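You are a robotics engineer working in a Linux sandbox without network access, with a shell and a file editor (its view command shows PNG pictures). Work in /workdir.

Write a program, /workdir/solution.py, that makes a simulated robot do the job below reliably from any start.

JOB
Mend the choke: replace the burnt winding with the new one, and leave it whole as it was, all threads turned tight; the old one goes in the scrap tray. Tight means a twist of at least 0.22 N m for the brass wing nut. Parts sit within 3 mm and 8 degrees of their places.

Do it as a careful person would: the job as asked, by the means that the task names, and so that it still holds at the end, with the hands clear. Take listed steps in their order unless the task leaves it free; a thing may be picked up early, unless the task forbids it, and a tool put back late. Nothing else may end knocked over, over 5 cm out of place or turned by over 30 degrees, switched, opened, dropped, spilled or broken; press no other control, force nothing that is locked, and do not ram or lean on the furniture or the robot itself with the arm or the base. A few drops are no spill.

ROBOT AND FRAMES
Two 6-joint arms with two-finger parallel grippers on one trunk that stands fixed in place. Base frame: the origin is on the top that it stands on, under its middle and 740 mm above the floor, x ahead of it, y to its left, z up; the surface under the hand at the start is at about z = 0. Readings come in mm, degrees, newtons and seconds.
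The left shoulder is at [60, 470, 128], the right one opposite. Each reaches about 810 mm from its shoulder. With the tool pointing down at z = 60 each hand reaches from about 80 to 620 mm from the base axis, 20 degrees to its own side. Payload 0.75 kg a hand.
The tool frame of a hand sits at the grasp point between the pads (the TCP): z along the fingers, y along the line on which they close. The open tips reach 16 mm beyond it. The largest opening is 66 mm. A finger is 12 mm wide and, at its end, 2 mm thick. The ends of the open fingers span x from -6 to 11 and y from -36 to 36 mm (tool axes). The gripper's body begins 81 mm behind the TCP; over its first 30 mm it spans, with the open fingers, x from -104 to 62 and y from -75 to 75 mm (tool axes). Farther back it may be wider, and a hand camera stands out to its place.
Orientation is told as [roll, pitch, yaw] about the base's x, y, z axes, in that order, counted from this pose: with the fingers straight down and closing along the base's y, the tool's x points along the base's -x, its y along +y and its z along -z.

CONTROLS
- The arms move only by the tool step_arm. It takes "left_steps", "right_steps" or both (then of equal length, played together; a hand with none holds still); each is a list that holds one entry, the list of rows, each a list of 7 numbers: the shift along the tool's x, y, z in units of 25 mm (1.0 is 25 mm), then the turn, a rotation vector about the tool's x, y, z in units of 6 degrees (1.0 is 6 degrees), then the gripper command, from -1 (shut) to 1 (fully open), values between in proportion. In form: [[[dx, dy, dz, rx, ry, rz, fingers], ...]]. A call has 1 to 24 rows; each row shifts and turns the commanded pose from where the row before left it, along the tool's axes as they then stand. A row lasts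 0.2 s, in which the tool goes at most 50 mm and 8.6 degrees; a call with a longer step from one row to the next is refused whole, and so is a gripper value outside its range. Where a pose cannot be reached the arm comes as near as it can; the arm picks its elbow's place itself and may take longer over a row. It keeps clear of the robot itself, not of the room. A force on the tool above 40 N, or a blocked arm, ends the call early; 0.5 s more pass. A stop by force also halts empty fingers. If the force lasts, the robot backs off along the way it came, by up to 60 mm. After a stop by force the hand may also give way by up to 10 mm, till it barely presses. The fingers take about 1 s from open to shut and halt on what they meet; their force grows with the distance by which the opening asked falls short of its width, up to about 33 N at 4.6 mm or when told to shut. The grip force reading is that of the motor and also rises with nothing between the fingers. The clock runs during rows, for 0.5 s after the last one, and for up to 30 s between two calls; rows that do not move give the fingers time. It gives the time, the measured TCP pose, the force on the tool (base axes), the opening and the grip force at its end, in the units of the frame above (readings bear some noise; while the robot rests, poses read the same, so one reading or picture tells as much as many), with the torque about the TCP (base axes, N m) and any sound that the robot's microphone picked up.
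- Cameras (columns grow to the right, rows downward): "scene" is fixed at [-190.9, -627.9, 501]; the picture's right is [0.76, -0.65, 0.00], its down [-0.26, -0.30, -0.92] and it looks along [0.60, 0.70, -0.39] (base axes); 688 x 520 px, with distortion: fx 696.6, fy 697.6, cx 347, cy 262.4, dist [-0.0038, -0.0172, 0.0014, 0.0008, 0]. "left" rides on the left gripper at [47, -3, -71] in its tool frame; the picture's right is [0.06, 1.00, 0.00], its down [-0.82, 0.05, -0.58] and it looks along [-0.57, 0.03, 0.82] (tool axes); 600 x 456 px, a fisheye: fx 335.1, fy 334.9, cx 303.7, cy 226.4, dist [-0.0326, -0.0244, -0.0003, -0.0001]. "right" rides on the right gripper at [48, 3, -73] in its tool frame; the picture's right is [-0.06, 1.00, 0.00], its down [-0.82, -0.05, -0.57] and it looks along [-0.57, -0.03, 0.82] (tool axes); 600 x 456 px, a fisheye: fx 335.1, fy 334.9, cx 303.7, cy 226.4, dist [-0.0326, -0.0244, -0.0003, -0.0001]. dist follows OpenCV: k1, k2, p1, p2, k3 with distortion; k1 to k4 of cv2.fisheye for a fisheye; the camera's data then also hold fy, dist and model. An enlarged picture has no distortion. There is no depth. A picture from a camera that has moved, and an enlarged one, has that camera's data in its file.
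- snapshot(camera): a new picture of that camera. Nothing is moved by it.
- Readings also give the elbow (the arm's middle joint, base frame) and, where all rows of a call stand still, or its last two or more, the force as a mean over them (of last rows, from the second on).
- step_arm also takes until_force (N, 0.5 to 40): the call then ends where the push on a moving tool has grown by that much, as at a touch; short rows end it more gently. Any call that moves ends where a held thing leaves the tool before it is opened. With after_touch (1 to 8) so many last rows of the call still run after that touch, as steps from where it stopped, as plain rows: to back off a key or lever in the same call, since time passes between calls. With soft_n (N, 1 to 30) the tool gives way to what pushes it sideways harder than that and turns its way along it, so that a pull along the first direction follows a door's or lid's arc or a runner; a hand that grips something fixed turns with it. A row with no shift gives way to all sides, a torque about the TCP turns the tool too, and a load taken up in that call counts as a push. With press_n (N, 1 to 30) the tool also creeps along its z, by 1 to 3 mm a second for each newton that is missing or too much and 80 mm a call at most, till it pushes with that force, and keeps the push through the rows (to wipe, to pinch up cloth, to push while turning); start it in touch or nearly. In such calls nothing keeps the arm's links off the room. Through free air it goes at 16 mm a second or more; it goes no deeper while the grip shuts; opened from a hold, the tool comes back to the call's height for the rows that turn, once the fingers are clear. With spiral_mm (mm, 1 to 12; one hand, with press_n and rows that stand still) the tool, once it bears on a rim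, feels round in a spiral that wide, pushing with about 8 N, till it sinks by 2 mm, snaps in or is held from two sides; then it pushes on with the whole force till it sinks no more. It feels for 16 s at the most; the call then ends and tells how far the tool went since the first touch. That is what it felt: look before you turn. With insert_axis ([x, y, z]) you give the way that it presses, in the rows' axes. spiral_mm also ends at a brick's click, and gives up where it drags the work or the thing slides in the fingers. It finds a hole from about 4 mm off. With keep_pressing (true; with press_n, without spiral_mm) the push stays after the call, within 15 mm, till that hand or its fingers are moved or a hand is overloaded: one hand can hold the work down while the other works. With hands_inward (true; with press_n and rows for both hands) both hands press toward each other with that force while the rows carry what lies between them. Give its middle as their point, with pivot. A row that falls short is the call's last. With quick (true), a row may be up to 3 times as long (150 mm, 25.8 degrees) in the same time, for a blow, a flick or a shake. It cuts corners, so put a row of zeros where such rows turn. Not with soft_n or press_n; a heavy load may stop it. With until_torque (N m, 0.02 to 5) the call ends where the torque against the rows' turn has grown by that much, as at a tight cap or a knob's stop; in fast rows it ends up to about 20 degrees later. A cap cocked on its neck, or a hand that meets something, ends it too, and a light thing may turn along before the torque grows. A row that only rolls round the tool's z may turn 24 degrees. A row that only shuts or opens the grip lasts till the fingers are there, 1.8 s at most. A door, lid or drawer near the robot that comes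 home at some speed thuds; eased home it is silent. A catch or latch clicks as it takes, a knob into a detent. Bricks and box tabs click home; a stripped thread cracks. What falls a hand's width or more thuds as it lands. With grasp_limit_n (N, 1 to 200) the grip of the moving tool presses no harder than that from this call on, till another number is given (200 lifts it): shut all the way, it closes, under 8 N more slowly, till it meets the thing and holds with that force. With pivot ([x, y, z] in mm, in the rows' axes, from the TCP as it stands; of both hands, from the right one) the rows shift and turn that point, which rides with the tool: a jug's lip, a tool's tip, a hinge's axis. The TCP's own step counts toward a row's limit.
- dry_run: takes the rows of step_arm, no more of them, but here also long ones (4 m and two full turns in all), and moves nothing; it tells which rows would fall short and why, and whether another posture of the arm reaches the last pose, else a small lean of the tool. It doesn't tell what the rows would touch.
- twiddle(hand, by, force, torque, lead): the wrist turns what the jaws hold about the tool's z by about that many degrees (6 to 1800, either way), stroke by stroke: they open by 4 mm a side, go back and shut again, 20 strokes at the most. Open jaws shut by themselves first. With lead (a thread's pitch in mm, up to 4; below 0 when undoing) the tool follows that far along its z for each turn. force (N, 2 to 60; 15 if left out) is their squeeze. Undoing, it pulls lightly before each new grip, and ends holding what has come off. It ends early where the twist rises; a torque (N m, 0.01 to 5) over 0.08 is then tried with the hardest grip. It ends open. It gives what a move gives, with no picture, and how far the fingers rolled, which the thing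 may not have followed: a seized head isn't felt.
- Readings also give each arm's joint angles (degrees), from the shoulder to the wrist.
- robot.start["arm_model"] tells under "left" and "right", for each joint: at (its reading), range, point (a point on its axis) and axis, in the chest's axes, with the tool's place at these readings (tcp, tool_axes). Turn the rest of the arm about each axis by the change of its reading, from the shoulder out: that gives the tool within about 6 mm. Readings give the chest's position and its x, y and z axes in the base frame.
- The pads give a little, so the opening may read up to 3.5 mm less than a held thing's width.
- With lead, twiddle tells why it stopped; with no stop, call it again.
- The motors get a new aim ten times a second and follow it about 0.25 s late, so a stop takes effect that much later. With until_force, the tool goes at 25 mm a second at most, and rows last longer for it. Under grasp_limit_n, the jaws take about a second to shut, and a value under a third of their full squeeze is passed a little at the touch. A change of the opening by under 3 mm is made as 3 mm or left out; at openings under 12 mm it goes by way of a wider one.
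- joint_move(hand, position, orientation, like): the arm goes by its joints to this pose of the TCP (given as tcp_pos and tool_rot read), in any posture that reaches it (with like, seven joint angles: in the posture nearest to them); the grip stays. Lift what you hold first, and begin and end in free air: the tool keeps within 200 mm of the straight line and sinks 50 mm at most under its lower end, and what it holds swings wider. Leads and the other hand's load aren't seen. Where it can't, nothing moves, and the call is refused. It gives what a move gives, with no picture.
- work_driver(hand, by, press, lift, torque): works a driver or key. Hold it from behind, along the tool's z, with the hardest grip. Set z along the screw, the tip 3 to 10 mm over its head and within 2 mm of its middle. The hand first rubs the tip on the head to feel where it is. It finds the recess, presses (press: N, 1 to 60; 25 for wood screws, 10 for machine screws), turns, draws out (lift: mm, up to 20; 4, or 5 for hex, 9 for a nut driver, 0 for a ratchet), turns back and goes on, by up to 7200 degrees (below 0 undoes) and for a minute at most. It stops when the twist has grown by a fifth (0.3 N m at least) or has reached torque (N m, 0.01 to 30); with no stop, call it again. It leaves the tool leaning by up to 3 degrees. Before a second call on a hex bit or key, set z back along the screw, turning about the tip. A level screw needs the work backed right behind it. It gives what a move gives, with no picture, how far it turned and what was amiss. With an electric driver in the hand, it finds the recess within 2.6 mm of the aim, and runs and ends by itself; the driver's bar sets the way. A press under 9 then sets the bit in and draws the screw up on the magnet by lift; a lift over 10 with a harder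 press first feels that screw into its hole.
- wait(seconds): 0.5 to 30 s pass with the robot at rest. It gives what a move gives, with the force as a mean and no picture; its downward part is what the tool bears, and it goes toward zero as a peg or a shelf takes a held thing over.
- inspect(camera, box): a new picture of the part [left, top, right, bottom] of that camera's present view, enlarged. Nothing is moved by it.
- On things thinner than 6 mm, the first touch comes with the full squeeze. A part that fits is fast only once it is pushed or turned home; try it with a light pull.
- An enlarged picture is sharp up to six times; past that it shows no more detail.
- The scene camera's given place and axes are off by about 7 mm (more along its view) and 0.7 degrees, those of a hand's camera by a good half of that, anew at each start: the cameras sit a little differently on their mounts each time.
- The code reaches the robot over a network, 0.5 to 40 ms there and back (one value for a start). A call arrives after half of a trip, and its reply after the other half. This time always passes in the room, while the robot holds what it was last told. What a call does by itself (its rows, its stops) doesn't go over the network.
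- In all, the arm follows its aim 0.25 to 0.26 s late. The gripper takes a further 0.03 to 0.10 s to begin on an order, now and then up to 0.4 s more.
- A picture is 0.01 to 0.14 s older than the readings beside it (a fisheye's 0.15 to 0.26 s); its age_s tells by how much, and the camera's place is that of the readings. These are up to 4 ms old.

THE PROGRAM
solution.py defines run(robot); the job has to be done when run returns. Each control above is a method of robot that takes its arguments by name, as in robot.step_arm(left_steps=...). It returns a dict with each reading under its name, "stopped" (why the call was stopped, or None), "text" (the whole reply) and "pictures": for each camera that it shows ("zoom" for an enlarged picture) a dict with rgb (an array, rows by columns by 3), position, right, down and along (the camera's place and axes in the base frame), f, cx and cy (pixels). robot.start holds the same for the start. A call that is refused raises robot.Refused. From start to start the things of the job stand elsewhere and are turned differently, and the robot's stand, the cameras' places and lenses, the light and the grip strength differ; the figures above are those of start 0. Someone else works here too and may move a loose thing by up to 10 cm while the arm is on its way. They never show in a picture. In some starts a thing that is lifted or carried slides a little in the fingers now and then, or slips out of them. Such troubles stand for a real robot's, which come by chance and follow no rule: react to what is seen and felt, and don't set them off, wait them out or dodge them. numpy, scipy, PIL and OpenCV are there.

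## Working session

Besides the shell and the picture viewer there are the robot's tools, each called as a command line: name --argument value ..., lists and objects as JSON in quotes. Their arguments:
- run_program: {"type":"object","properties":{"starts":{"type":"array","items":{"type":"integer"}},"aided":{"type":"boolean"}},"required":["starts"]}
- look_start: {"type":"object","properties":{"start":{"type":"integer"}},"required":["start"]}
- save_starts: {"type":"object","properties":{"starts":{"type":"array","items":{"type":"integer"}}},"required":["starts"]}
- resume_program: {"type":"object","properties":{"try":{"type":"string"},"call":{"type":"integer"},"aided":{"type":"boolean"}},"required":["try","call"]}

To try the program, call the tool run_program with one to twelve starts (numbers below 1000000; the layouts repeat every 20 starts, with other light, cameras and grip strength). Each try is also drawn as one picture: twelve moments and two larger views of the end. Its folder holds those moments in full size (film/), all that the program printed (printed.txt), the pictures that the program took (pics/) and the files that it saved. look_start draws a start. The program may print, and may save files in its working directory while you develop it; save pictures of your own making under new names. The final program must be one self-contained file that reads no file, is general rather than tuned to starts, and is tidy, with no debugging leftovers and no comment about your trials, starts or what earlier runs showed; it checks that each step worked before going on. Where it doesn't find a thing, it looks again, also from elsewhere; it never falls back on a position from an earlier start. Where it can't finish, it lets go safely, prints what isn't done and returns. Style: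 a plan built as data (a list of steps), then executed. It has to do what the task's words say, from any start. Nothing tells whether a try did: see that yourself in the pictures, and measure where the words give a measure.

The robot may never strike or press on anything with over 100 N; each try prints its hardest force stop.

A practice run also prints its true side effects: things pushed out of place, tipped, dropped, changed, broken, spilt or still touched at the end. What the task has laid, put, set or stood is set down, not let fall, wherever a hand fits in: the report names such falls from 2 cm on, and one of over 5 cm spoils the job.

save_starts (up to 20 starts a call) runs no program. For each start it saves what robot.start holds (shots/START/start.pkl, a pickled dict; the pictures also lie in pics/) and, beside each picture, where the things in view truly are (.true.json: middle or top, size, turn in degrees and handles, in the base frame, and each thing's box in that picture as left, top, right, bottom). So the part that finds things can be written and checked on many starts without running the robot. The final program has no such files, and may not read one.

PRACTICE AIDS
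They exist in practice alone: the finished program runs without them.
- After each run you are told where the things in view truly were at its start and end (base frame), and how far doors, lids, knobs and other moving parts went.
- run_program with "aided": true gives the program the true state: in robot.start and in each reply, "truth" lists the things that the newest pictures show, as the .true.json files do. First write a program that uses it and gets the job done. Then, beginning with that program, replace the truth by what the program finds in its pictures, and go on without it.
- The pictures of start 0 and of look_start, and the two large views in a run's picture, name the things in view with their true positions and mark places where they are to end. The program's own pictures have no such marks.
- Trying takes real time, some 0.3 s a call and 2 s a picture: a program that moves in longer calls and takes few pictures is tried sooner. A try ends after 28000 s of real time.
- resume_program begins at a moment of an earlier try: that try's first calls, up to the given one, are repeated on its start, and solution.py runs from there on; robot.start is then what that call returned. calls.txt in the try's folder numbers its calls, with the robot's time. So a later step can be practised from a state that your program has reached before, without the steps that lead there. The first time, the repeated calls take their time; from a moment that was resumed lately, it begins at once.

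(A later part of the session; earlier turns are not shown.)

```bash
cd /workdir && cp final_v1.py solution.py && grep -n "def plan_drag" src/f_job.py && sed -n '/def plan_drag/,$p' src/f_job.py
```

```text
369:    def plan_drag(self, part):
    def plan_drag(self, part):
        """A hand, where it touches a part that no hand can lift where it lies, and the shift to a better place."""
        ground, P = Ground(self.things(part)), part.shape.points
        P = apply(part.T, P.clip(P.min(0) + [3, 3, 0], P.max(0) - [3, 3, 0]))
        touches = [tool for tool in part.touches() if ground.admits(tool, 0, 8)]
        for leans, far, yaw in product(([0], [24, -24]), range(50, 171, 30), range(0, 360, 30)):
            shift = (self.choke @ pose(yaw=yaw))[:3, 0] * far
            path = P + np.linspace(0, shift, far // 3)[:, None]
            blocked = ground.height(path, 0) > P[:, 2] + 2
            if (blocked & ~blocked[0]).any() or path[-1, :, 0].min() < 130:
                continue
            if self.takes(part, pose(shift) @ part.T, part.odd_grips(Ground([]), leans), ground):
                for tool, hand in product(touches, self.hands):
                    tools = [pose(step) @ tool for step in np.linspace(0, shift * (1 + LAG / far), far // 20 + 2)]
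                    if (all(ground.admits(T, 0, 8) for T in tools)
                            and self.reach(hand, tools + [raised(tool, 25)], ground) is not None):
                        return hand, tool, shift
        raise Again(f'no hand can take the {part.name}')

    def grasp(self, hand, part, tool, tolerance):
        if not hand.settle(tool, tolerance, tries=5) and not hand.settle(tool, 0.9, tries=10):
            raise Again(f'the {hand.name} hand does not come to rest at the {part.name}')
        hand.fingers(0)
        note('  shut', hand.opening)

    def pick(self, part, hand, grip):
        hand.fingers(part.opening(grip))
        self.travel(hand, self.hover(hand, part, part.T, grip))
        for _ in range(3):
            self.observe(hand, part)
            miss = gap(hand.tool(), self.hover(hand, part, part.T, grip))
            if norm(miss[:2]) < 2 and abs(miss[5]) < 3:
                break
            hand.settle(self.hover(hand, part, part.T, grip), 1.0)
        hand.settle(part.T @ grip, 1.0)
        self.observe(hand, part)
        self.grasp(hand, part, part.T @ grip, 0.5)
        if not -5.5 < hand.opening - part.width(grip) < 2:
            hand.fingers(part.opening(grip))
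            raise Again(f'the fingers missed the {part.name}')
        hand.part, part.hand, part.held = part, hand, inv(hand.tool()) @ part.T

    def lift(self, part):
        """Lifts a part straight up till it is seen to be free."""
        hand, start = part.hand, part.where()
        hand.load = part.kg
        for _ in range(3):
            goal, grip = self.over(part, start), inv(part.held)
            hand.drive([hand.posture(goal @ grip)], 6, False)
            hand.settle(goal @ grip, 1.5, 6, False, 3)
            self.observe(hand, part)
            if not part.aloft(start) or part.shape.bottom(part.T) > part.free_z - 0.5:
                return
            if part.T[2, 3] < start[2, 3] + 2:
                break
        self.lower(part, start, start[2, 3])
        self.release(part)
        raise Again(f'the {part.name} does not come free')

    def line_up(self, part, over):
        hand = part.hand
        for _ in range(6):
            self.observe(hand, part, at_choke=True)
            miss = gap(part.where(), over)
            note('  line up', miss)
            swing = 0 if part.shape in (NUT, BUSH) else math.radians(abs(miss[5])) * part.shape.radius
            if norm(miss[:2]) + swing < 0.5 and norm(miss[3:5]) < 1.2:
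                break
            hand.settle(over @ inv(part.held), 0.35)

    def lower(self, part, T, z):
        """Lowers the part over T till its underside is at z or it bears on something; tells what is left."""
        hand, beyond, left = part.hand, 1.0, math.inf
        for _ in range(3):
            hand.drive([hand.posture(raised(T, z - beyond - T[2, 3]) @ inv(part.held))], 5, False)
            before, left = left, part.where()[2, 3] - z
            note('  lowered', z, gap(part.where(), T))
            if left < 0.5 or left > before - 0.5:
                break
            beyond += min(left + 0.5, 2.5)
        return left

    def fit_in(self, part, T):
        hand, over = part.hand, self.over(part, T)
        stages = [part.free_z - 7, T[2, 3]] if part.free_z - T[2, 3] > 10 else [T[2, 3]]
        self.travel(hand, over @ inv(part.held))
        for _ in range(4):
            self.line_up(part, over)
            if all(self.lower(part, T, z) < 3.2 for z in stages):
                return self.release(part)
            hand.settle(over @ inv(part.held), 1.0, 6, False, 3)
        raise Again(f'the {part.name} does not go in')

    def set_down(self, part, T):
        hand, tray = part.hand, self.parts['tray']
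        self.travel(hand, self.over(part, T, 48) @ inv(part.held))
        sight = self.observe(hand, part)
        if part.shape.bottom(T) > 1:
            in_tray = inv(tray.T) @ T
            self.measure(hand, sight, tray)
            T = raised(flat(tray.T @ in_tray), T[2, 3])
        hand.drive([hand.posture(raised(T, 9) @ inv(part.held))], 10)
        if self.lower(part, T, T[2, 3] - 1) > 6:
            raise Again(f'something is in the way of the {part.name}')
        self.release(part, tilt_of(T) > 5)

    def release(self, part, tipping=False):
        hand = part.hand
        self.let_go(part)
        hand.drive([hand.posture(self.hover(hand, part, part.T, inv(part.held)))], 10)
        if tipping:
            part.lost = True
            raise Again(f'the {part.name} has been turned over')
        self.observe(hand, part)

    def drag(self, part):
        """Draws a part along the table with the finger tips pressed on its top."""
        hand, tool, shift = self.plan_drag(part)
        note('drag', part.name, hand.name, part.T[:3, 3], shift, 'lean', 180 - tilt_of(tool))
        touch = inv(part.T) @ tool
        hand.fingers(0)
        self.travel(hand, raised(tool, 15))
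        self.observe(hand, part)
        tool = part.T @ touch
        hand.settle(raised(tool, 6), 1.0)
        hand.drive([hand.posture(tool)], 5, False)
        try:
            hand.load = -0.5 - part.kg
            hand.drive([hand.posture(pose(shift * (1 + LAG / norm(shift))) @ tool)], 5, False)
        finally:
            hand.load, part.T, part.lost = 0.0, pose(shift) @ part.T, True
            hand.drive([hand.posture(raised(hand.tool(), 25))], 8, False)
        raise Again(f'the {part.name} has been dragged')

    def bring(self, part, goals, there):
        """Moves a part till it is there."""
        for _ in range(5):
            if not part.hand and there():
                return
            move = self.plan_move(part, goals)
            if move is None and part.hand:
                raise Again(f'there is no room for the {part.name}')
            if move is None:
                self.drag(part)
            hand, grip, T = move
            note('move', part.name, hand.name, T[:3, 3], yaw_of(T), 'slant', tilt_of(T), 'lean', 180 - tilt_of(part.where() @ grip), 180 - tilt_of(T @ grip))
            if not part.hand:
                self.pick(part, hand, grip)
                self.lift(part)
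            (self.fit_in if part.aloft(T) else self.set_down)(part, T)
        raise Again(f'the {part.name} does not get to its place')

    # ---- the wing nuts

    def nut_hand(self, nut):
        """Brings the hand that reaches it best over a nut."""
        options = [(hand, grip, hand.solve(self.hover(hand, nut, nut.T, grip)))
                   for hand, grip in product(self.hands, nut.grips)]
        options = [option for option in options if option[2] is not None]
        if not options:
            raise Failed(f'no hand reaches the {nut.name}')
        hand, grip, _ = max(options, key=lambda o: o[2][2] - abs(o[2][5]) / 100)
        hand.fingers(ROUND_NUT)
        self.travel(hand, self.hover(hand, nut, nut.T, grip))
        self.observe(hand, nut)
        return hand

    def straddle(self, hand, nut, way, grips):
        """Shuts the fingers on the nut; tells how far the wrist can then turn that way."""
        hand.fingers(ROUND_NUT)
        options = [(hand.solve(nut.T @ grip), grip) for grip in grips]
        options = [(q, grip) for q, grip in options if q is not None and abs(q[5]) < 162]
        if not options:
            raise Again(f'the {hand.name} hand cannot reach the {nut.name}')
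        q, grip = max(options, key=lambda o: o[0][5] * hand.side * way)
        if abs(q[5] - hand.q[5]) > 12:
            hand.roll((hand.q[5] - q[5]) * hand.side, ROUND_NUT)
            self.observe(hand, nut, False)
        stud = (self.choke @ nut.seat)[:2, 3]
        self.grasp(hand, nut, pose([*stud, nut.T[2, 3]], yaw=yaw_of(nut.T)) @ grip, 0.8)
        if not (10 < hand.opening < 14 if grips is HUB_GRIPS else hand.opening > 27.5):
            raise Again(f'the fingers missed the {nut.name}')
        return min(180.0, 168 + hand.q[5] * hand.side * way)

    def stroke(self, hand, nut, by, play=0.0, **options):
        """Turns the nut by the wrist; tells whether the twist stopped it."""
        before, opening = hand.q[5], hand.opening
        stopped = hand.roll(by, 0, **options)
        turned = (before - hand.q[5]) * hand.side - play
        nut.T = nut.T @ pose([0, 0, -turned / 360], yaw=-turned)
        nut.undone -= turned / 360
        note('  stroke', by, turned, hand.q[5], hand.opening, hand.torque, nut.T[2, 3])
        if hand.opening < opening - 6:
            raise Again(f'the fingers slid off the {nut.name}')
        return stopped

    def leave(self, hand, nut):
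        hand.relax()
        hand.fingers(ROUND_NUT)
        hand.drive([hand.posture(hand.ease(raised(hand.tool(), 26)))], 10)
        self.observe(hand, nut)

    # ---- the steps

    def survey(self):
        """Learns how the cameras sit and how the arms truly stand, and finds the things."""
        for hand in self.hands:
            for tool in (None, pose([340, 360 * hand.side, 230], DOWN), pose([220, 200 * hand.side, 230], DOWN)):
                if tool is not None:
                    self.travel(hand, tool)
                if hand.find_mount():
                    break
            else:
                raise Failed(f'the {hand.name} camera does not show its fingers')
        if self.choke is None and not any(self.find_choke(hand, hand.look()) for hand in self.hands):
            self.look_round()
        for hand in self.hands[::-1]:
            seen = 0
            for swing, back, z in ((55, 110, 220), (0, 110, 205), (30, 70, 195), (45, 140, 235), (15, 90, 235)):
                tool = self.lookout(hand, self.choke[:3, 3], swing, back, z)
                if seen < 3 and hand.solve(tool) is not None:
                    sight = self.scan(hand, tool)
                    if seen:
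                        self.find_new(hand, sight)
                    seen += sight.shows_choke
            if seen < 2:
                raise Again(f'the {hand.name} hand does not see the choke')
        if any(part.lost for part in self.parts.values()):
            self.look_round()

    def undo(self, nut):
        """Turns a nut off its stud; ends holding it."""
        if nut.hand or not self.seated(nut):
            return
        hand = self.nut_hand(nut)
        if nut.undone < 0.3:
            self.stroke(hand, nut, -self.straddle(hand, nut, -1, HUB_GRIPS), -PLAY)
        for _ in range(30):
            self.stroke(hand, nut, -self.straddle(hand, nut, -1, WING_GRIPS))
            if nut.undone > THREAD_Z - NUT_Z + 0.5:
                before, nut.undone = hand.tool(), nut.undone - 0.9
                hand.drive([hand.posture(raised(before, 6))], 5, False)
                note('  pull', hand.tool()[2, 3] - before[2, 3])
                if hand.tool()[2, 3] > before[2, 3] + 2.2:
                    nut.T[2, 3] = min(nut.T[2, 3], THREAD_Z)
                    hand.part, nut.hand, nut.held = nut, hand, inv(before) @ nut.T
                    return self.lift(nut)
                hand.relax()
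        raise Failed(f'the {nut.name} does not come off')

    def park(self, part):
        if part.shape is NUT:
            self.undo(part)
        low = 30 if part.free_z > LEG_TOP else 55
        self.bring(part, [], lambda: apply(part.T, part.shape.points)[:, 2].max() < low)

    def scrap(self, part):
        tray = self.parts['tray']
        self.bring(part, [flat(tray.T) @ pose([0, 0, 4], yaw=yaw) for yaw in (0, 180, 90, -90)],
                   lambda: (abs(apply(inv(tray.T) @ part.T, part.shape.middle)) < [62, 37, 35]).all())

    def seat(self, part):
        def in_place():
            miss = inv(seat) @ part.T
            return norm(miss[:2, 3]) < 2.5 and abs(miss[2, 3] + 1) < 3.8 and tilt_of(miss) < 4
        seat = raised(self.choke @ part.seat, (THREAD_Z - NUT_Z) * (part.shape is NUT))
        yaws = (0, 180, 90, -90) if part.shape in (NUT, BUSH) else (0, 180)
        self.bring(part, [seat @ pose(yaw=yaw) for yaw in yaws], in_place)

    def run_down(self, nut):
        """Turns a nut down till it is just short of its bush, so that the bar stays level."""
        hand = self.nut_hand(nut)
        for _ in range(24):
            if nut.T[2, 3] < NUT_Z + 2.6:
                return self.leave(hand, nut)
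            self.stroke(hand, nut, self.straddle(hand, nut, 1, WING_GRIPS), until_torque=0.15)
        raise Failed(f'the {nut.name} does not run down its thread')

    def twist_up(self, hand, nut, torque):
        """Turns a nut down till the twist rises, then on in small steps till the wrist reads that torque."""
        for _ in range(14):
            room = self.straddle(hand, nut, 1, HUB_GRIPS)
            end = hand.q[5] - room * hand.side
            if self.stroke(hand, nut, room - 20, pace=8, until_torque=0.2):
                nut.T = nut.T @ pose(yaw=PLAY)
                while (hand.q[5] - end) * hand.side > 0:
                    self.stroke(hand, nut, np.clip((torque + 0.15 - hand.torque[2]) / 0.1, 1.5, 4))
                    if hand.torque[2] > torque:
                        return
        raise Failed(f'the {nut.name} does not get tight')

    def snug(self, nut):
        """Turns a nut down till the bar bears on both nuts, then eases it, so that the other can level the bar."""
        hand = self.nut_hand(nut)
        self.twist_up(hand, nut, 0.2)
        self.stroke(hand, nut, -min(150, self.straddle(hand, nut, -1, HUB_GRIPS)), -PLAY / 2)
        self.leave(hand, nut)

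    def tighten(self, nut):
        hand = self.nut_hand(nut)
        self.twist_up(hand, nut, TIGHT)
        self.leave(hand, nut)
        if nut.T[2, 3] > NUT_Z + 3:
            raise Again(f'the {nut.name} is not down on its bush')

    def clear(self):
        """Sets down whatever a hand still holds, and takes both hands away."""
        for hand in self.hands:
            if hand.part:
                self.park(hand.part)
        for hand in sorted(self.hands, key=lambda h: h.resting):
            hand.fingers(max(hand.opening, 50))
            self.rest(hand)

    def recover(self):
        """Frees the hands from whatever was broken off, and looks round."""
        for hand in self.hands:
            part = hand.part
            if part and self.holds(hand) and self.seated(part):
                self.lower(part, part.where(), part.seat[2, 3])
                self.let_go(part)
            if not hand.part and hand.grip == -1:
                hand.fingers(50)
        self.look_round()

    def carry_out(self, step, *names):
        for attempt in range(12):
            try:
                if attempt and step != 'survey':
                    self.recover()
                return getattr(self, step)(*[self.parts[name] for name in names])
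            except (Again, np.linalg.LinAlgError, self.robot.Refused) as trouble:
                last = trouble
                note('AGAIN', trouble)
        raise Failed(last)


PLAN = [('survey',),
        ('undo', 'left nut'), ('park', 'left nut'), ('park', 'left bush'),
        ('undo', 'right nut'), ('park', 'right nut'), ('park', 'right bush'),
        ('park', 'bar'), ('park', 'yoke'), ('scrap', 'burnt winding'),
        ('seat', 'new winding'), ('seat', 'yoke'), ('seat', 'bar'),
        ('seat', 'left bush'), ('seat', 'left nut'), ('run_down', 'left nut'),
        ('seat', 'right bush'), ('seat', 'right nut'), ('run_down', 'right nut'), ('snug', 'right nut'),
        ('tighten', 'left nut'), ('tighten', 'right nut'), ('tighten', 'left nut'),
        ('clear',)]


def run(robot):
    job = Job(robot)
    for k, step in enumerate(PLAN):
        try:
            job.carry_out(*step)
        except Exception as why:        # whatever went wrong, the hands have to be freed
            print(f'Stopped: {why}.  Not done:', ', '.join(' '.join(left) for left in PLAN[k:]))
            try:
                job.carry_out('clear')
            except Failed as why:
                print(f'The hands are not clear: {why}.')
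            return
    print('The choke is mended.')
```

```bash
cd /workdir && cat src/d_arm.py; cat dev/hooks.py; cat dev/trouble.sh; cat dev/show.sh
```

```text
# ---------------------------------------------------------------- the arms

JOINTS = [0, 1, 3, 4, 5, 6]             # the third of the seven readings belongs to no joint
ROW = np.array([25, 25, 25, 6, 6, 6.0])
OPEN = 66.0
TIPS, WRIST = np.array([0, 0, 16.0]), np.array([0, 0, -200.0])
HUB = pose([300, 0, 100])               # the point about which small errors of pose are reckoned


class Chain:
    """An arm's kinematics as its motors tell them."""

    def __init__(self, model, chest):
        self.zero = np.array(model['at'])[JOINTS]
        self.points = np.array(model['point'])[JOINTS] + chest
        self.axes = np.array(model['axis'])[JOINTS]
        self.axes /= norm(self.axes, axis=1)[:, None]
        self.tool = rigid(pose(np.array(model['tcp']) + chest, np.array(model['tool_axes']).T))
        self.low, self.high = np.array(model['range'])[JOINTS].T + [[2], [-2]]
        self.low[1:3] = -21.0, 11.0     # keep the elbow bent, and off the wall behind it

    def forward(self, q):
        """The tool's pose and its Jacobian."""
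        R, t, axes, points = np.eye(3), np.zeros(3), [], []
        for step, axis, point in zip(turn(self.axes * (q - self.zero)[:, None]), self.axes, self.points):
            axes.append(R @ axis)
            points.append(R @ point + t)
            R, t = R @ step, t + R @ (point - step @ point)
        T = pose(t, R) @ self.tool
        return T, np.vstack([np.radians(np.cross(axes, T[:3, 3] - np.array(points)).T), np.array(axes).T])

    def forearm(self, q):
        """Points under the forearm."""
        waist, shoulder = turn(self.axes[:2] * (q - self.zero)[:2, None])
        a, b, c = self.points[:3]
        elbow = waist @ (shoulder @ (c - b) + b - a) + a
        return np.linspace(elbow, apply(self.forward(q)[0], WRIST), 20) - [0, 0, 35]

    def inverse(self, T, q):
        """The joint angles near q that put the tool at T, or None."""
        if norm(apply(T, WRIST) - self.points[1]) > 615:
            return None
        for _ in range(40):
            now, J = self.forward(q)
            step = np.linalg.solve(J, gap(T, now))
            q = q + step * min(1.0, 25 / (abs(step).max() + 1e-9))
            q[2] = max(q[2], 4.0)
            if abs(step).max() < 1e-3:
                q[5] = (q[5] + 180) % 360 - 180
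                return q if (q >= self.low).all() and (q <= self.high).all() else None
        return None


class Errors:
    """A Kalman filter on how both tools truly stand against the readings.  Its state: the shift of the
    robot against the choke, and for each arm its joints' offsets, its foot's shift and its tool's shift."""

    def __init__(self):
        arm = [1.2, 1.2, 1.0, 3.0, 2.5, 3.0] + [3, 3, 5, 1.2, 0.8, 0.4] + [0.3, 0.3, 0.3, 0.2, 0.2, 0.2]
        self.x, self.P = np.zeros(42), spread(15, 15, 1, 0.1, 0.1, 4, *arm, *arm)

    def terms(self, arm):
        joints, foot, tool = self.x[6 + 18 * arm:24 + 18 * arm].reshape(3, 6)
        return HUB @ twist(self.x[:6] + foot) @ inv(HUB), joints, twist(tool)

    def sensitivity(self, arm, T, J):
        H, S = np.zeros((6, 42)), lever(T[:3, 3] - HUB[:3, 3])
        H[:, :6] = S
        H[:, 6 + 18 * arm:24 + 18 * arm] = np.hstack([J, S, np.kron(np.eye(2), T[:3, :3])])
        return H

    def loosen(self, arm, T, mm, degrees):
        S, foot = lever(HUB[:3, 3] - T[:3, 3]), slice(12 + 18 * arm, 18 + 18 * arm)
        self.P[foot, foot] += S @ spread(mm, mm, 1.5 * mm, degrees, degrees, degrees) @ S.T

    def update(self, H, miss, noise):
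        gain = self.P @ H.T @ np.linalg.inv(H @ self.P @ H.T + noise)
        self.x, self.P = self.x + gain @ miss, self.P - gain @ H @ self.P


class Hand:
    """One arm.  Each joint stands still until its command leads it by more than a friction band, and it
    sags: so a move leads the joints by that band and ends with the command back in the band's middle."""

    BAND = np.array([0.12, 1.0, 0.37, 0.14, 0.17, 0.13])
    SAG = np.array([0, 0.23, 0.04, 0, 0, 0])            # degrees for each mm that a degree lifts the tool
    SAG_PER_KG = np.array([0, 0.25, 0.1, 0.1, 0.1, 0])
    SAG_DOUBT = np.array([0.3, 1, 0.8, 0.4, 0.6, 0.3])

    def __init__(self, robot, name, errors):
        self.robot, self.name, self.errors = robot, name, errors
        self.index, self.side = (0, 1) if name == 'left' else (1, -1)
        self.chain = Chain(robot.start['arm_model'][name], np.array(robot.start['chest position']))
        self.band, self.bias = self.BAND, np.array([0, 0.65, 0, 0, 0, 0])
        self.unsure = spread(0.5, 0.5, 0.5, 0.1, 0.1, 0.1, *(0.2 * self.SAG_DOUBT), *(0.1 * self.BAND + 0.02))
        self.load, self.grip, self.part, self.resting = 0.0, 1.0, None, False
        self.mount, self.seen_from = None, None
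        self.read(robot.start)
        self.command = self.chain.forward(self.q - [0, 0.75, 0, 0, 0, 0])[0]

    def read(self, reply):
        name = self.name
        self.told = pose(reply[name + '_tcp_pos'],
                         Rotation.from_euler('xyz', reply[name + '_tool_rot'], degrees=True).as_matrix() @ DOWN)
        q = np.array(reply[name + '_joint angles'])[JOINTS]
        T, J = self.chain.forward(q)
        w = np.array([10, 10, 10, 20, 20, 20.0])
        self.q = q + np.linalg.lstsq(np.vstack([J * w[:, None], 25 * np.eye(6)]),
                                     np.r_[w * gap(self.told, T), np.zeros(6)], rcond=None)[0]
        self.opening = reply[name + '_gripper_width']
        self.torque = np.array(reply[name + '_wrist_torque'])
        self.reply = reply

    def tool(self, q=None):
        """Where the tool truly is."""
        foot, joints, tool = self.errors.terms(self.index)
        return foot @ self.chain.forward((self.q if q is None else q) + joints)[0] @ tool

    def solve(self, T, near=None):
        """The readings at which the tool truly is at T, or None."""
        foot, joints, tool = self.errors.terms(self.index)
        q = self.chain.inverse(inv(foot) @ T @ inv(tool), (self.q if near is None else near) + joints)
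        if q is None or (q - joints < self.chain.low).any() or (q - joints > self.chain.high).any():
            return None
        return q - joints

    def ease(self, T):
        """The pose, leant about the finger tips toward the shoulder if the arm would else be stretched."""
        tips, shoulder = apply(T, TIPS), apply(self.errors.terms(self.index)[0], self.chain.points[1])
        axis = np.cross(shoulder - tips, T[:3, 2])
        lean = np.clip((norm(apply(T, WRIST) - shoulder) - 589) / 3.3, 0, 8)
        return pose(tips, turn(axis / norm(axis) * lean)) @ pose(-tips) @ T

    def posture(self, T):
        q = self.solve(T)
        if q is None:
            raise Again(f'the {self.name} hand cannot reach its place')
        return q

    def slack(self, q):
        """By how much the command has to differ from q for the joints to rest there without strain."""
        stretch = min(1.2, 1 / math.sin(math.radians(min(q[2], 90))) - 1) * np.array([0, 0, 0.6, 0, -0.35, 0])
        return self.bias + stretch + (self.SAG + self.load * self.SAG_PER_KG) * self.chain.forward(q)[1][2]

    def send(self, rows, **options):
        """Plays the rows; tells why they were stopped, or None."""
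        for i in range(0, len(rows), 24):
            part = [[float(v) for v in row] for row in rows[i:i + 24]]
            self.read(self.robot.step_arm(**{self.name + '_steps': [part]}, **options))
            if self.reply['stopped']:
                S = lever(HUB[:3, 3] - self.told[:3, 3])
                self.command = self.told
                self.unsure[:6, :6] += S @ spread(1.5, 1.5, 2.5, 0.4, 0.4, 1.2) @ S.T
                return self.reply['stopped']
            for row in part:
                self.command = self.command @ twist(row[:6] * ROW)
        return None

    def rows(self, commands):
        """The rows that take the command through these joint angles, gently to the first of them."""
        rows, last = [], self.command
        for q in commands:
            goal = self.chain.forward(q)[0]
            whole = gap(goal, last)
            count = math.ceil(max(norm(whole[:3]) / (48 if rows else 14), norm(whole[3:]) / 8.4, 0.1))
            for left in range(count, 0, -1):
                step = inv(last) @ goal
                d = np.r_[step[:3, 3], rotation_vector(step[:3, :3])] / left
                rows.append([*(d / ROW), self.grip])
                last = last @ twist(d)
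        return rows

    def line(self, start, goal, speed):
        """Joint angles along the straight line between two postures, with a gentle start and end."""
        A, B = self.chain.forward(start)[0], self.chain.forward(goal)[0]
        effort = max(norm(gap(A, B)[:3]) / speed, abs(goal - start)[[0, 3, 4, 5]].max() / 6.5)
        if effort > 2:
            pace = np.r_[0.3, 0.7, np.ones(math.ceil(effort - 2)), 0.6, 0.3, 0.1]
        else:
            pace = np.ones(math.ceil(effort * 1.5 + 1e-9))
        path = []
        for f in np.cumsum(pace)[:-1] / pace.sum():
            q = start + f * (goal - start)
            R = self.chain.forward(q)[0][:3, :3]
            axis = A[:3, 2] + f * (B[:3, 2] - A[:3, 2])
            R = turn(np.degrees(np.cross(R[:, 2], axis / norm(axis)))) @ R
            exact = self.chain.inverse(pose(A[:3, 3] + f * (B[:3, 3] - A[:3, 3]), R), q)
            path.append(q if exact is None else exact)
        return path + [goal]

    def drive(self, goals, speed=25.0, free=True):
        """Goes straight from posture to posture.  In free air it learns the bands from where it stops."""
        start, path = self.q, [self.q]
        for goal in goals:
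            path += self.line(path[-1], goal, speed)
        goal, way, commands = path[-1], np.zeros(6), []
        for before, q in zip(path, path[1:]):
            way = np.where(abs(q - before) > 0.004, np.sign(q - before), way)
            way[abs(np.array(path) - start).max(0) < 0.035] = 0
            commands.append(q + self.slack(q) + way * self.band)
        stopped = self.send(self.rows(commands + [commands[-1]] * 2 + [goal + self.slack(goal)]))
        if stopped:
            raise Again(f'the {self.name} hand was stopped')
        if free and way.any():
            self.learn(start, goal, way)

    def learn(self, start, goal, way):
        """Shares a move's miss out between the command's offset, the joints' sag and their bands."""
        (T, J), moved = self.chain.forward(goal), way != 0
        K, travel = np.linalg.inv(J), norm(gap(T, self.chain.forward(start)[0])[:3])
        short = goal - self.q
        short += 0.5 * way * np.minimum(abs(short), 0.2 * self.band + 0.03) * ((self.q - start) * way < 0.02)
        self.unsure[6:, 6:] += spread(*(self.SAG_DOUBT * min(0.2, 0.03 + 0.002 * travel)), *(0.015 * self.BAND))
        H = np.hstack([-K @ lever(T[:3, 3] - HUB[:3, 3]), np.eye(6), np.diag(way)])[moved]
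        noise = K @ spread(0.35, 0.35, 0.35, 0.06, 0.06, 0.06) @ K.T + np.eye(6) * min(0.25, 0.05 + 0.003 * travel) ** 2
        gain = self.unsure @ H.T @ np.linalg.inv(H @ self.unsure @ H.T + noise[moved][:, moved])
        offset, bias, band = (gain @ short[moved].clip(-2.5, 2.5)).reshape(3, 6)
        self.command = HUB @ twist(offset) @ inv(HUB) @ self.command
        self.bias, self.band = self.bias + bias, (self.band + band).clip(0.6 * self.BAND, 1.5 * self.BAND)
        self.unsure -= gain @ H @ self.unsure

    def settle(self, T, tolerance=0.4, speed=12.0, free=True, tries=6):
        """Goes to T in a straight line and corrects till the readings agree; tells whether they do."""
        goal, learnt, misses = self.posture(T), (self.bias, self.band), []
        for attempt in range(tries + 1):
            miss, height = gap(self.tool(), T), 2.5 * tolerance + (1.0 if goal[2] < 45 and attempt > 2 else 0.0)
            if norm(miss[:2]) < tolerance and abs(miss[2]) < height and norm(miss[3:]) < 0.2 + 0.5 * tolerance:
                return True
            misses.append(miss[:3])
            if free and attempt > 3 and norm(miss[:3]) > 1.8 and norm(np.ptp(misses[-4:], axis=0)) < 0.6:
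                self.bias, self.band = learnt
                raise Again(f'the {self.name} hand is held up')
            if attempt < tries:
                self.drive([goal], speed, free)
        return False

    def fingers(self, opening):
        grip = min(1.0, opening / OPEN * 2 - 1)
        if grip != self.grip or abs(self.opening - opening) > 2:
            self.grip = grip
            self.send([[0] * 6 + [grip]] * 2)

    def relax(self):
        """Takes the strain off the joints where they stand."""
        self.send(self.rows([self.q + self.slack(self.q)] * 2))

    def roll(self, by, opening, pace=22.5, **options):
        """Sets the fingers, then turns the last joint alone."""
        self.grip = opening / OPEN * 2 - 1
        count = math.ceil(abs(by) / pace + 1e-9)
        still = [0] * 6 + [self.grip]
        return self.send([still] + [[0, 0, 0, 0, 0, by / count / 6, self.grip]] * count + [still] * 2, **options)

    def look(self):
        view = View(self.robot.snapshot(camera=self.name)['pictures'][self.name])
        if self.mount is None:
            self.mount = inv(self.told) @ view.told
        return Sight(view, self.tool() @ self.mount)

    def zoom(self, sight, point, size):
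        """Adds an enlarged picture of what lies within size / 2 of the point."""
        wide = sight.views[0]
        side = int(np.clip(size / norm(point - sight.camera[:3, 3]) * wide.f[0], 100, 330))
        corner = np.clip(sight.pixels(wide, point) - side / 2, 0, wide.size - side).astype(int).tolist()
        reply = self.robot.inspect(camera=self.name, box=corner + [corner[0] + side, corner[1] + side])
        sight.views.append(View(reply['pictures']['zoom']))

    def blind(self):
        return gripper_shape(round(self.opening)), self.tool(), 1.2

    def find_mount(self):
        """Finds how the camera truly sits, from the outline of the open fingers; tells whether it did."""
        sight, tool = self.look(), self.tool()
        self.zoom(sight, tool[:3, 3], 80)
        outline = gripper_shape(self.opening)
        bare = Shape([prism(rectangle(1, 1), 900, 901, 0)], [outline.edges])
        fit = sight.fit(bare, tool, pose(sight.camera[:3, 3]), spread(4, 4, 4, 0.3, 0.3, 0.3), searches=3)
        note('mount', fit.score, fit.offset)
        if fit.score > 0.7:
            self.mount = inv(fit.T) @ sight.camera
        return fit.score > 0.7



# ======== dev hooks
import time, pickle
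np.set_printoptions(precision=2, suppress=True, linewidth=200)
LOG = open('log.txt', 'w')
def log(*a):
    print(*a, file=LOG, flush=True)
def overlay(sight, items, blinds=(), name=None):
    ims = []
    for v in sight.views:
        im = v.image.clip(0,255).astype(np.uint8).copy()
        for k, (sh, T) in enumerate(items):
            P, H, W = sight.pieces(v, sh, T, list(blinds)+[(s,t,0) for s,t in items if t is not T])
            for a, b in zip(sight.pixels(v, apply(T, P-H*.4)), sight.pixels(v, apply(T, P+H*.4))):
                cv2.line(im, tuple((a*16).astype(int)), tuple((b*16).astype(int)), [(0,255,0),(0,255,255),(255,0,255)][min(k,2)], 1, cv2.LINE_AA, 4)
        ims.append(cv2.copyMakeBorder(im, 0, 600-im.shape[0], 0, 0, 0))
    im = np.hstack(ims)
    if name: cv2.imwrite(name, im[...,::-1])
    return im
_drive = Hand.drive
def drive(self, goals, speed=25.0, free=True):
    q0 = self.q
    r = None
    try: _drive(self, goals, speed, free)
    except Again as e: r = e
    g = lambda a,b: gap(self.chain.forward(a)[0], self.chain.forward(b)[0])
    log('   drive', self.name[0], 't=%.0f'%self.reply['t'], 'mv', g(goals[-1],q0)[:3].round(1), 'miss', g(self.q,goals[-1]), 'dq', self.q-goals[-1], 'bias', self.bias, 'band', self.band, 'F', self.reply[self.name+'_force'], r or '')
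    if r: raise r
Hand.drive = drive
CNT=[0]; CORE_T=[None]
def fmt(a):
    return '%.2f'%a if isinstance(a,(float,np.floating)) else a
def note(*a, sight=None, job=None, hand=None, part=None, fit=None, looks=None):
    a=[fmt(v) for v in a]
    if sight is not None:
        CNT[0]+=1; name='o%03d.jpg'%CNT[0]; a.append(name)
        tn={'left nut':'brass','right nut':'brass','left bush':'white','right bush':'white','bar':'clamp','yoke':'laminated','new winding':'winding','burnt winding':'burnt','tray':'scrap'}[part.name]
        c=apply(fit.T,part.shape.middle); core=[t for t in TRUTH[0] or [] if t['name']=='choke core']
        tr=[t for t in TRUTH[0] or [] if t['name'].startswith(tn) and 'centre' in t]
        if core: CORE_T[0]=pose(np.array(core[0]['centre'])*[1,1,0],yaw=-90+((core[0]['yaw']+180)%180-90))
        if tr and CORE_T[0] is not None:
            c=apply(CORE_T[0]@inv(job.choke),c); t=min(tr,key=lambda t:norm(t['centre']-c)); a+=['err',(c-t['centre']).round(1),'ttilt',t['tilt']]
        overlay(sight,[(CORE,job.choke),(part.shape,fit.T)],job.blinds(hand,part,CORE),name)
        a+=['at',fit.T[:3,3].round(1),'yaw %.1f tilt %.1f'%(yaw_of(fit.T),tilt_of(fit.T))]
        if part.hand and part.grips: a+=['held',gap(inv(hand.tool())@fit.T,min((inv(g) for g in part.grips),key=lambda g:norm(gap(inv(hand.tool())@fit.T,g)[3:])))]
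        DATA.append(dict(name=name,part=part.name,T=fit.T,camera=sight.camera,choke=job.choke,tool=hand.tool(),opening=hand.opening,held=bool(part.hand),hand=hand.name,
            things={p.name:p.where() for p in job.parts.values() if not p.lost},truth=TRUTH[0],call=ROBOT[0].n,pics=[v.raw for v in sight.views]))
        if looks: DATA[-1]['looks']=[dict(camera=s.camera,pics=[v.raw for v in s.views],tool=b[0][1]) for s,b in looks]
    log(*a)
DATA=[]; CALLS=[]; TRUTH=[None]; ROBOT=[None]
_vinit=View.__init__
def vinit(self,picture):
    _vinit(self,picture); self.raw={k:(cv2.imencode('.jpg',v,[cv2.IMWRITE_JPEG_QUALITY,97,cv2.IMWRITE_JPEG_SAMPLING_FACTOR,cv2.IMWRITE_JPEG_SAMPLING_FACTOR_444])[1] if k=='rgb' else v) for k,v in picture.items()}
View.__init__=vinit
class Counter:
    def __init__(s,robot): s.r=robot; s.start=robot.start; s.n=0; s.t=0; ROBOT[0]=s; s.Refused=robot.Refused
    def __getattr__(s,k):
        f=getattr(s.r,k)
        def g(**kw):
            s.n+=1; r=f(**kw); CALLS.append((k,kw,{a:b for a,b in r.items() if a not in('pictures','text')})); s.t=r.get('t',0) or s.t
            if r.get('truth'): TRUTH[0]=r['truth']
            if r.get('stopped') or 'sound' in r['text'].lower() or 'heard' in r['text'].lower(): log('  !!',s.n,k,r['stopped'],'|',' '.join(l for l in r['text'].split('\n') if not l.startswith(('left_','right_','chest')))[:400])
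            return r
        return g

_carry=Job.carry_out
def carry(self,*a):
    log('STEP',*a,'call',ROBOT[0].n,'t',ROBOT[0].t); return _carry(self,*a)
Job.carry_out=carry
_run=run
def run(robot):
    import traceback
    try: _run(Counter(robot))
    except Exception:
        log(traceback.format_exc()); print(traceback.format_exc()[-300:])
    log('END call',ROBOT[0].n,'t',ROBOT[0].t)
    pickle.dump(DATA,open('data.pkl','wb')); pickle.dump(CALLS,open('calls.pkl','wb'))
#!/bin/bash
for d in /workdir/runs/$1_*; do echo "== ${d##*start}"; grep -E "AGAIN|left the tool|force on|Traceback|examined|^drag" $d/log.txt | sed 's/  */ /g; s/; the commanded.*//; s/ (the readings.*//' | cut -c1-130; done
#!/bin/bash
# show.sh run... : the trouble lines of the logs from the first DROP / slip on
for r in "$@"; do echo == $r; grep -E "^STEP|^DROP|AGAIN|FAILED|^move|^drag|examined|Traceback|left the tool|force" /workdir/runs/$r/log.txt | sed -n '/DROP\|left the tool\|AGAIN/,$p' | sed 's/  */ /g; s/; the commanded.*//' | cut -c1-150; done
```

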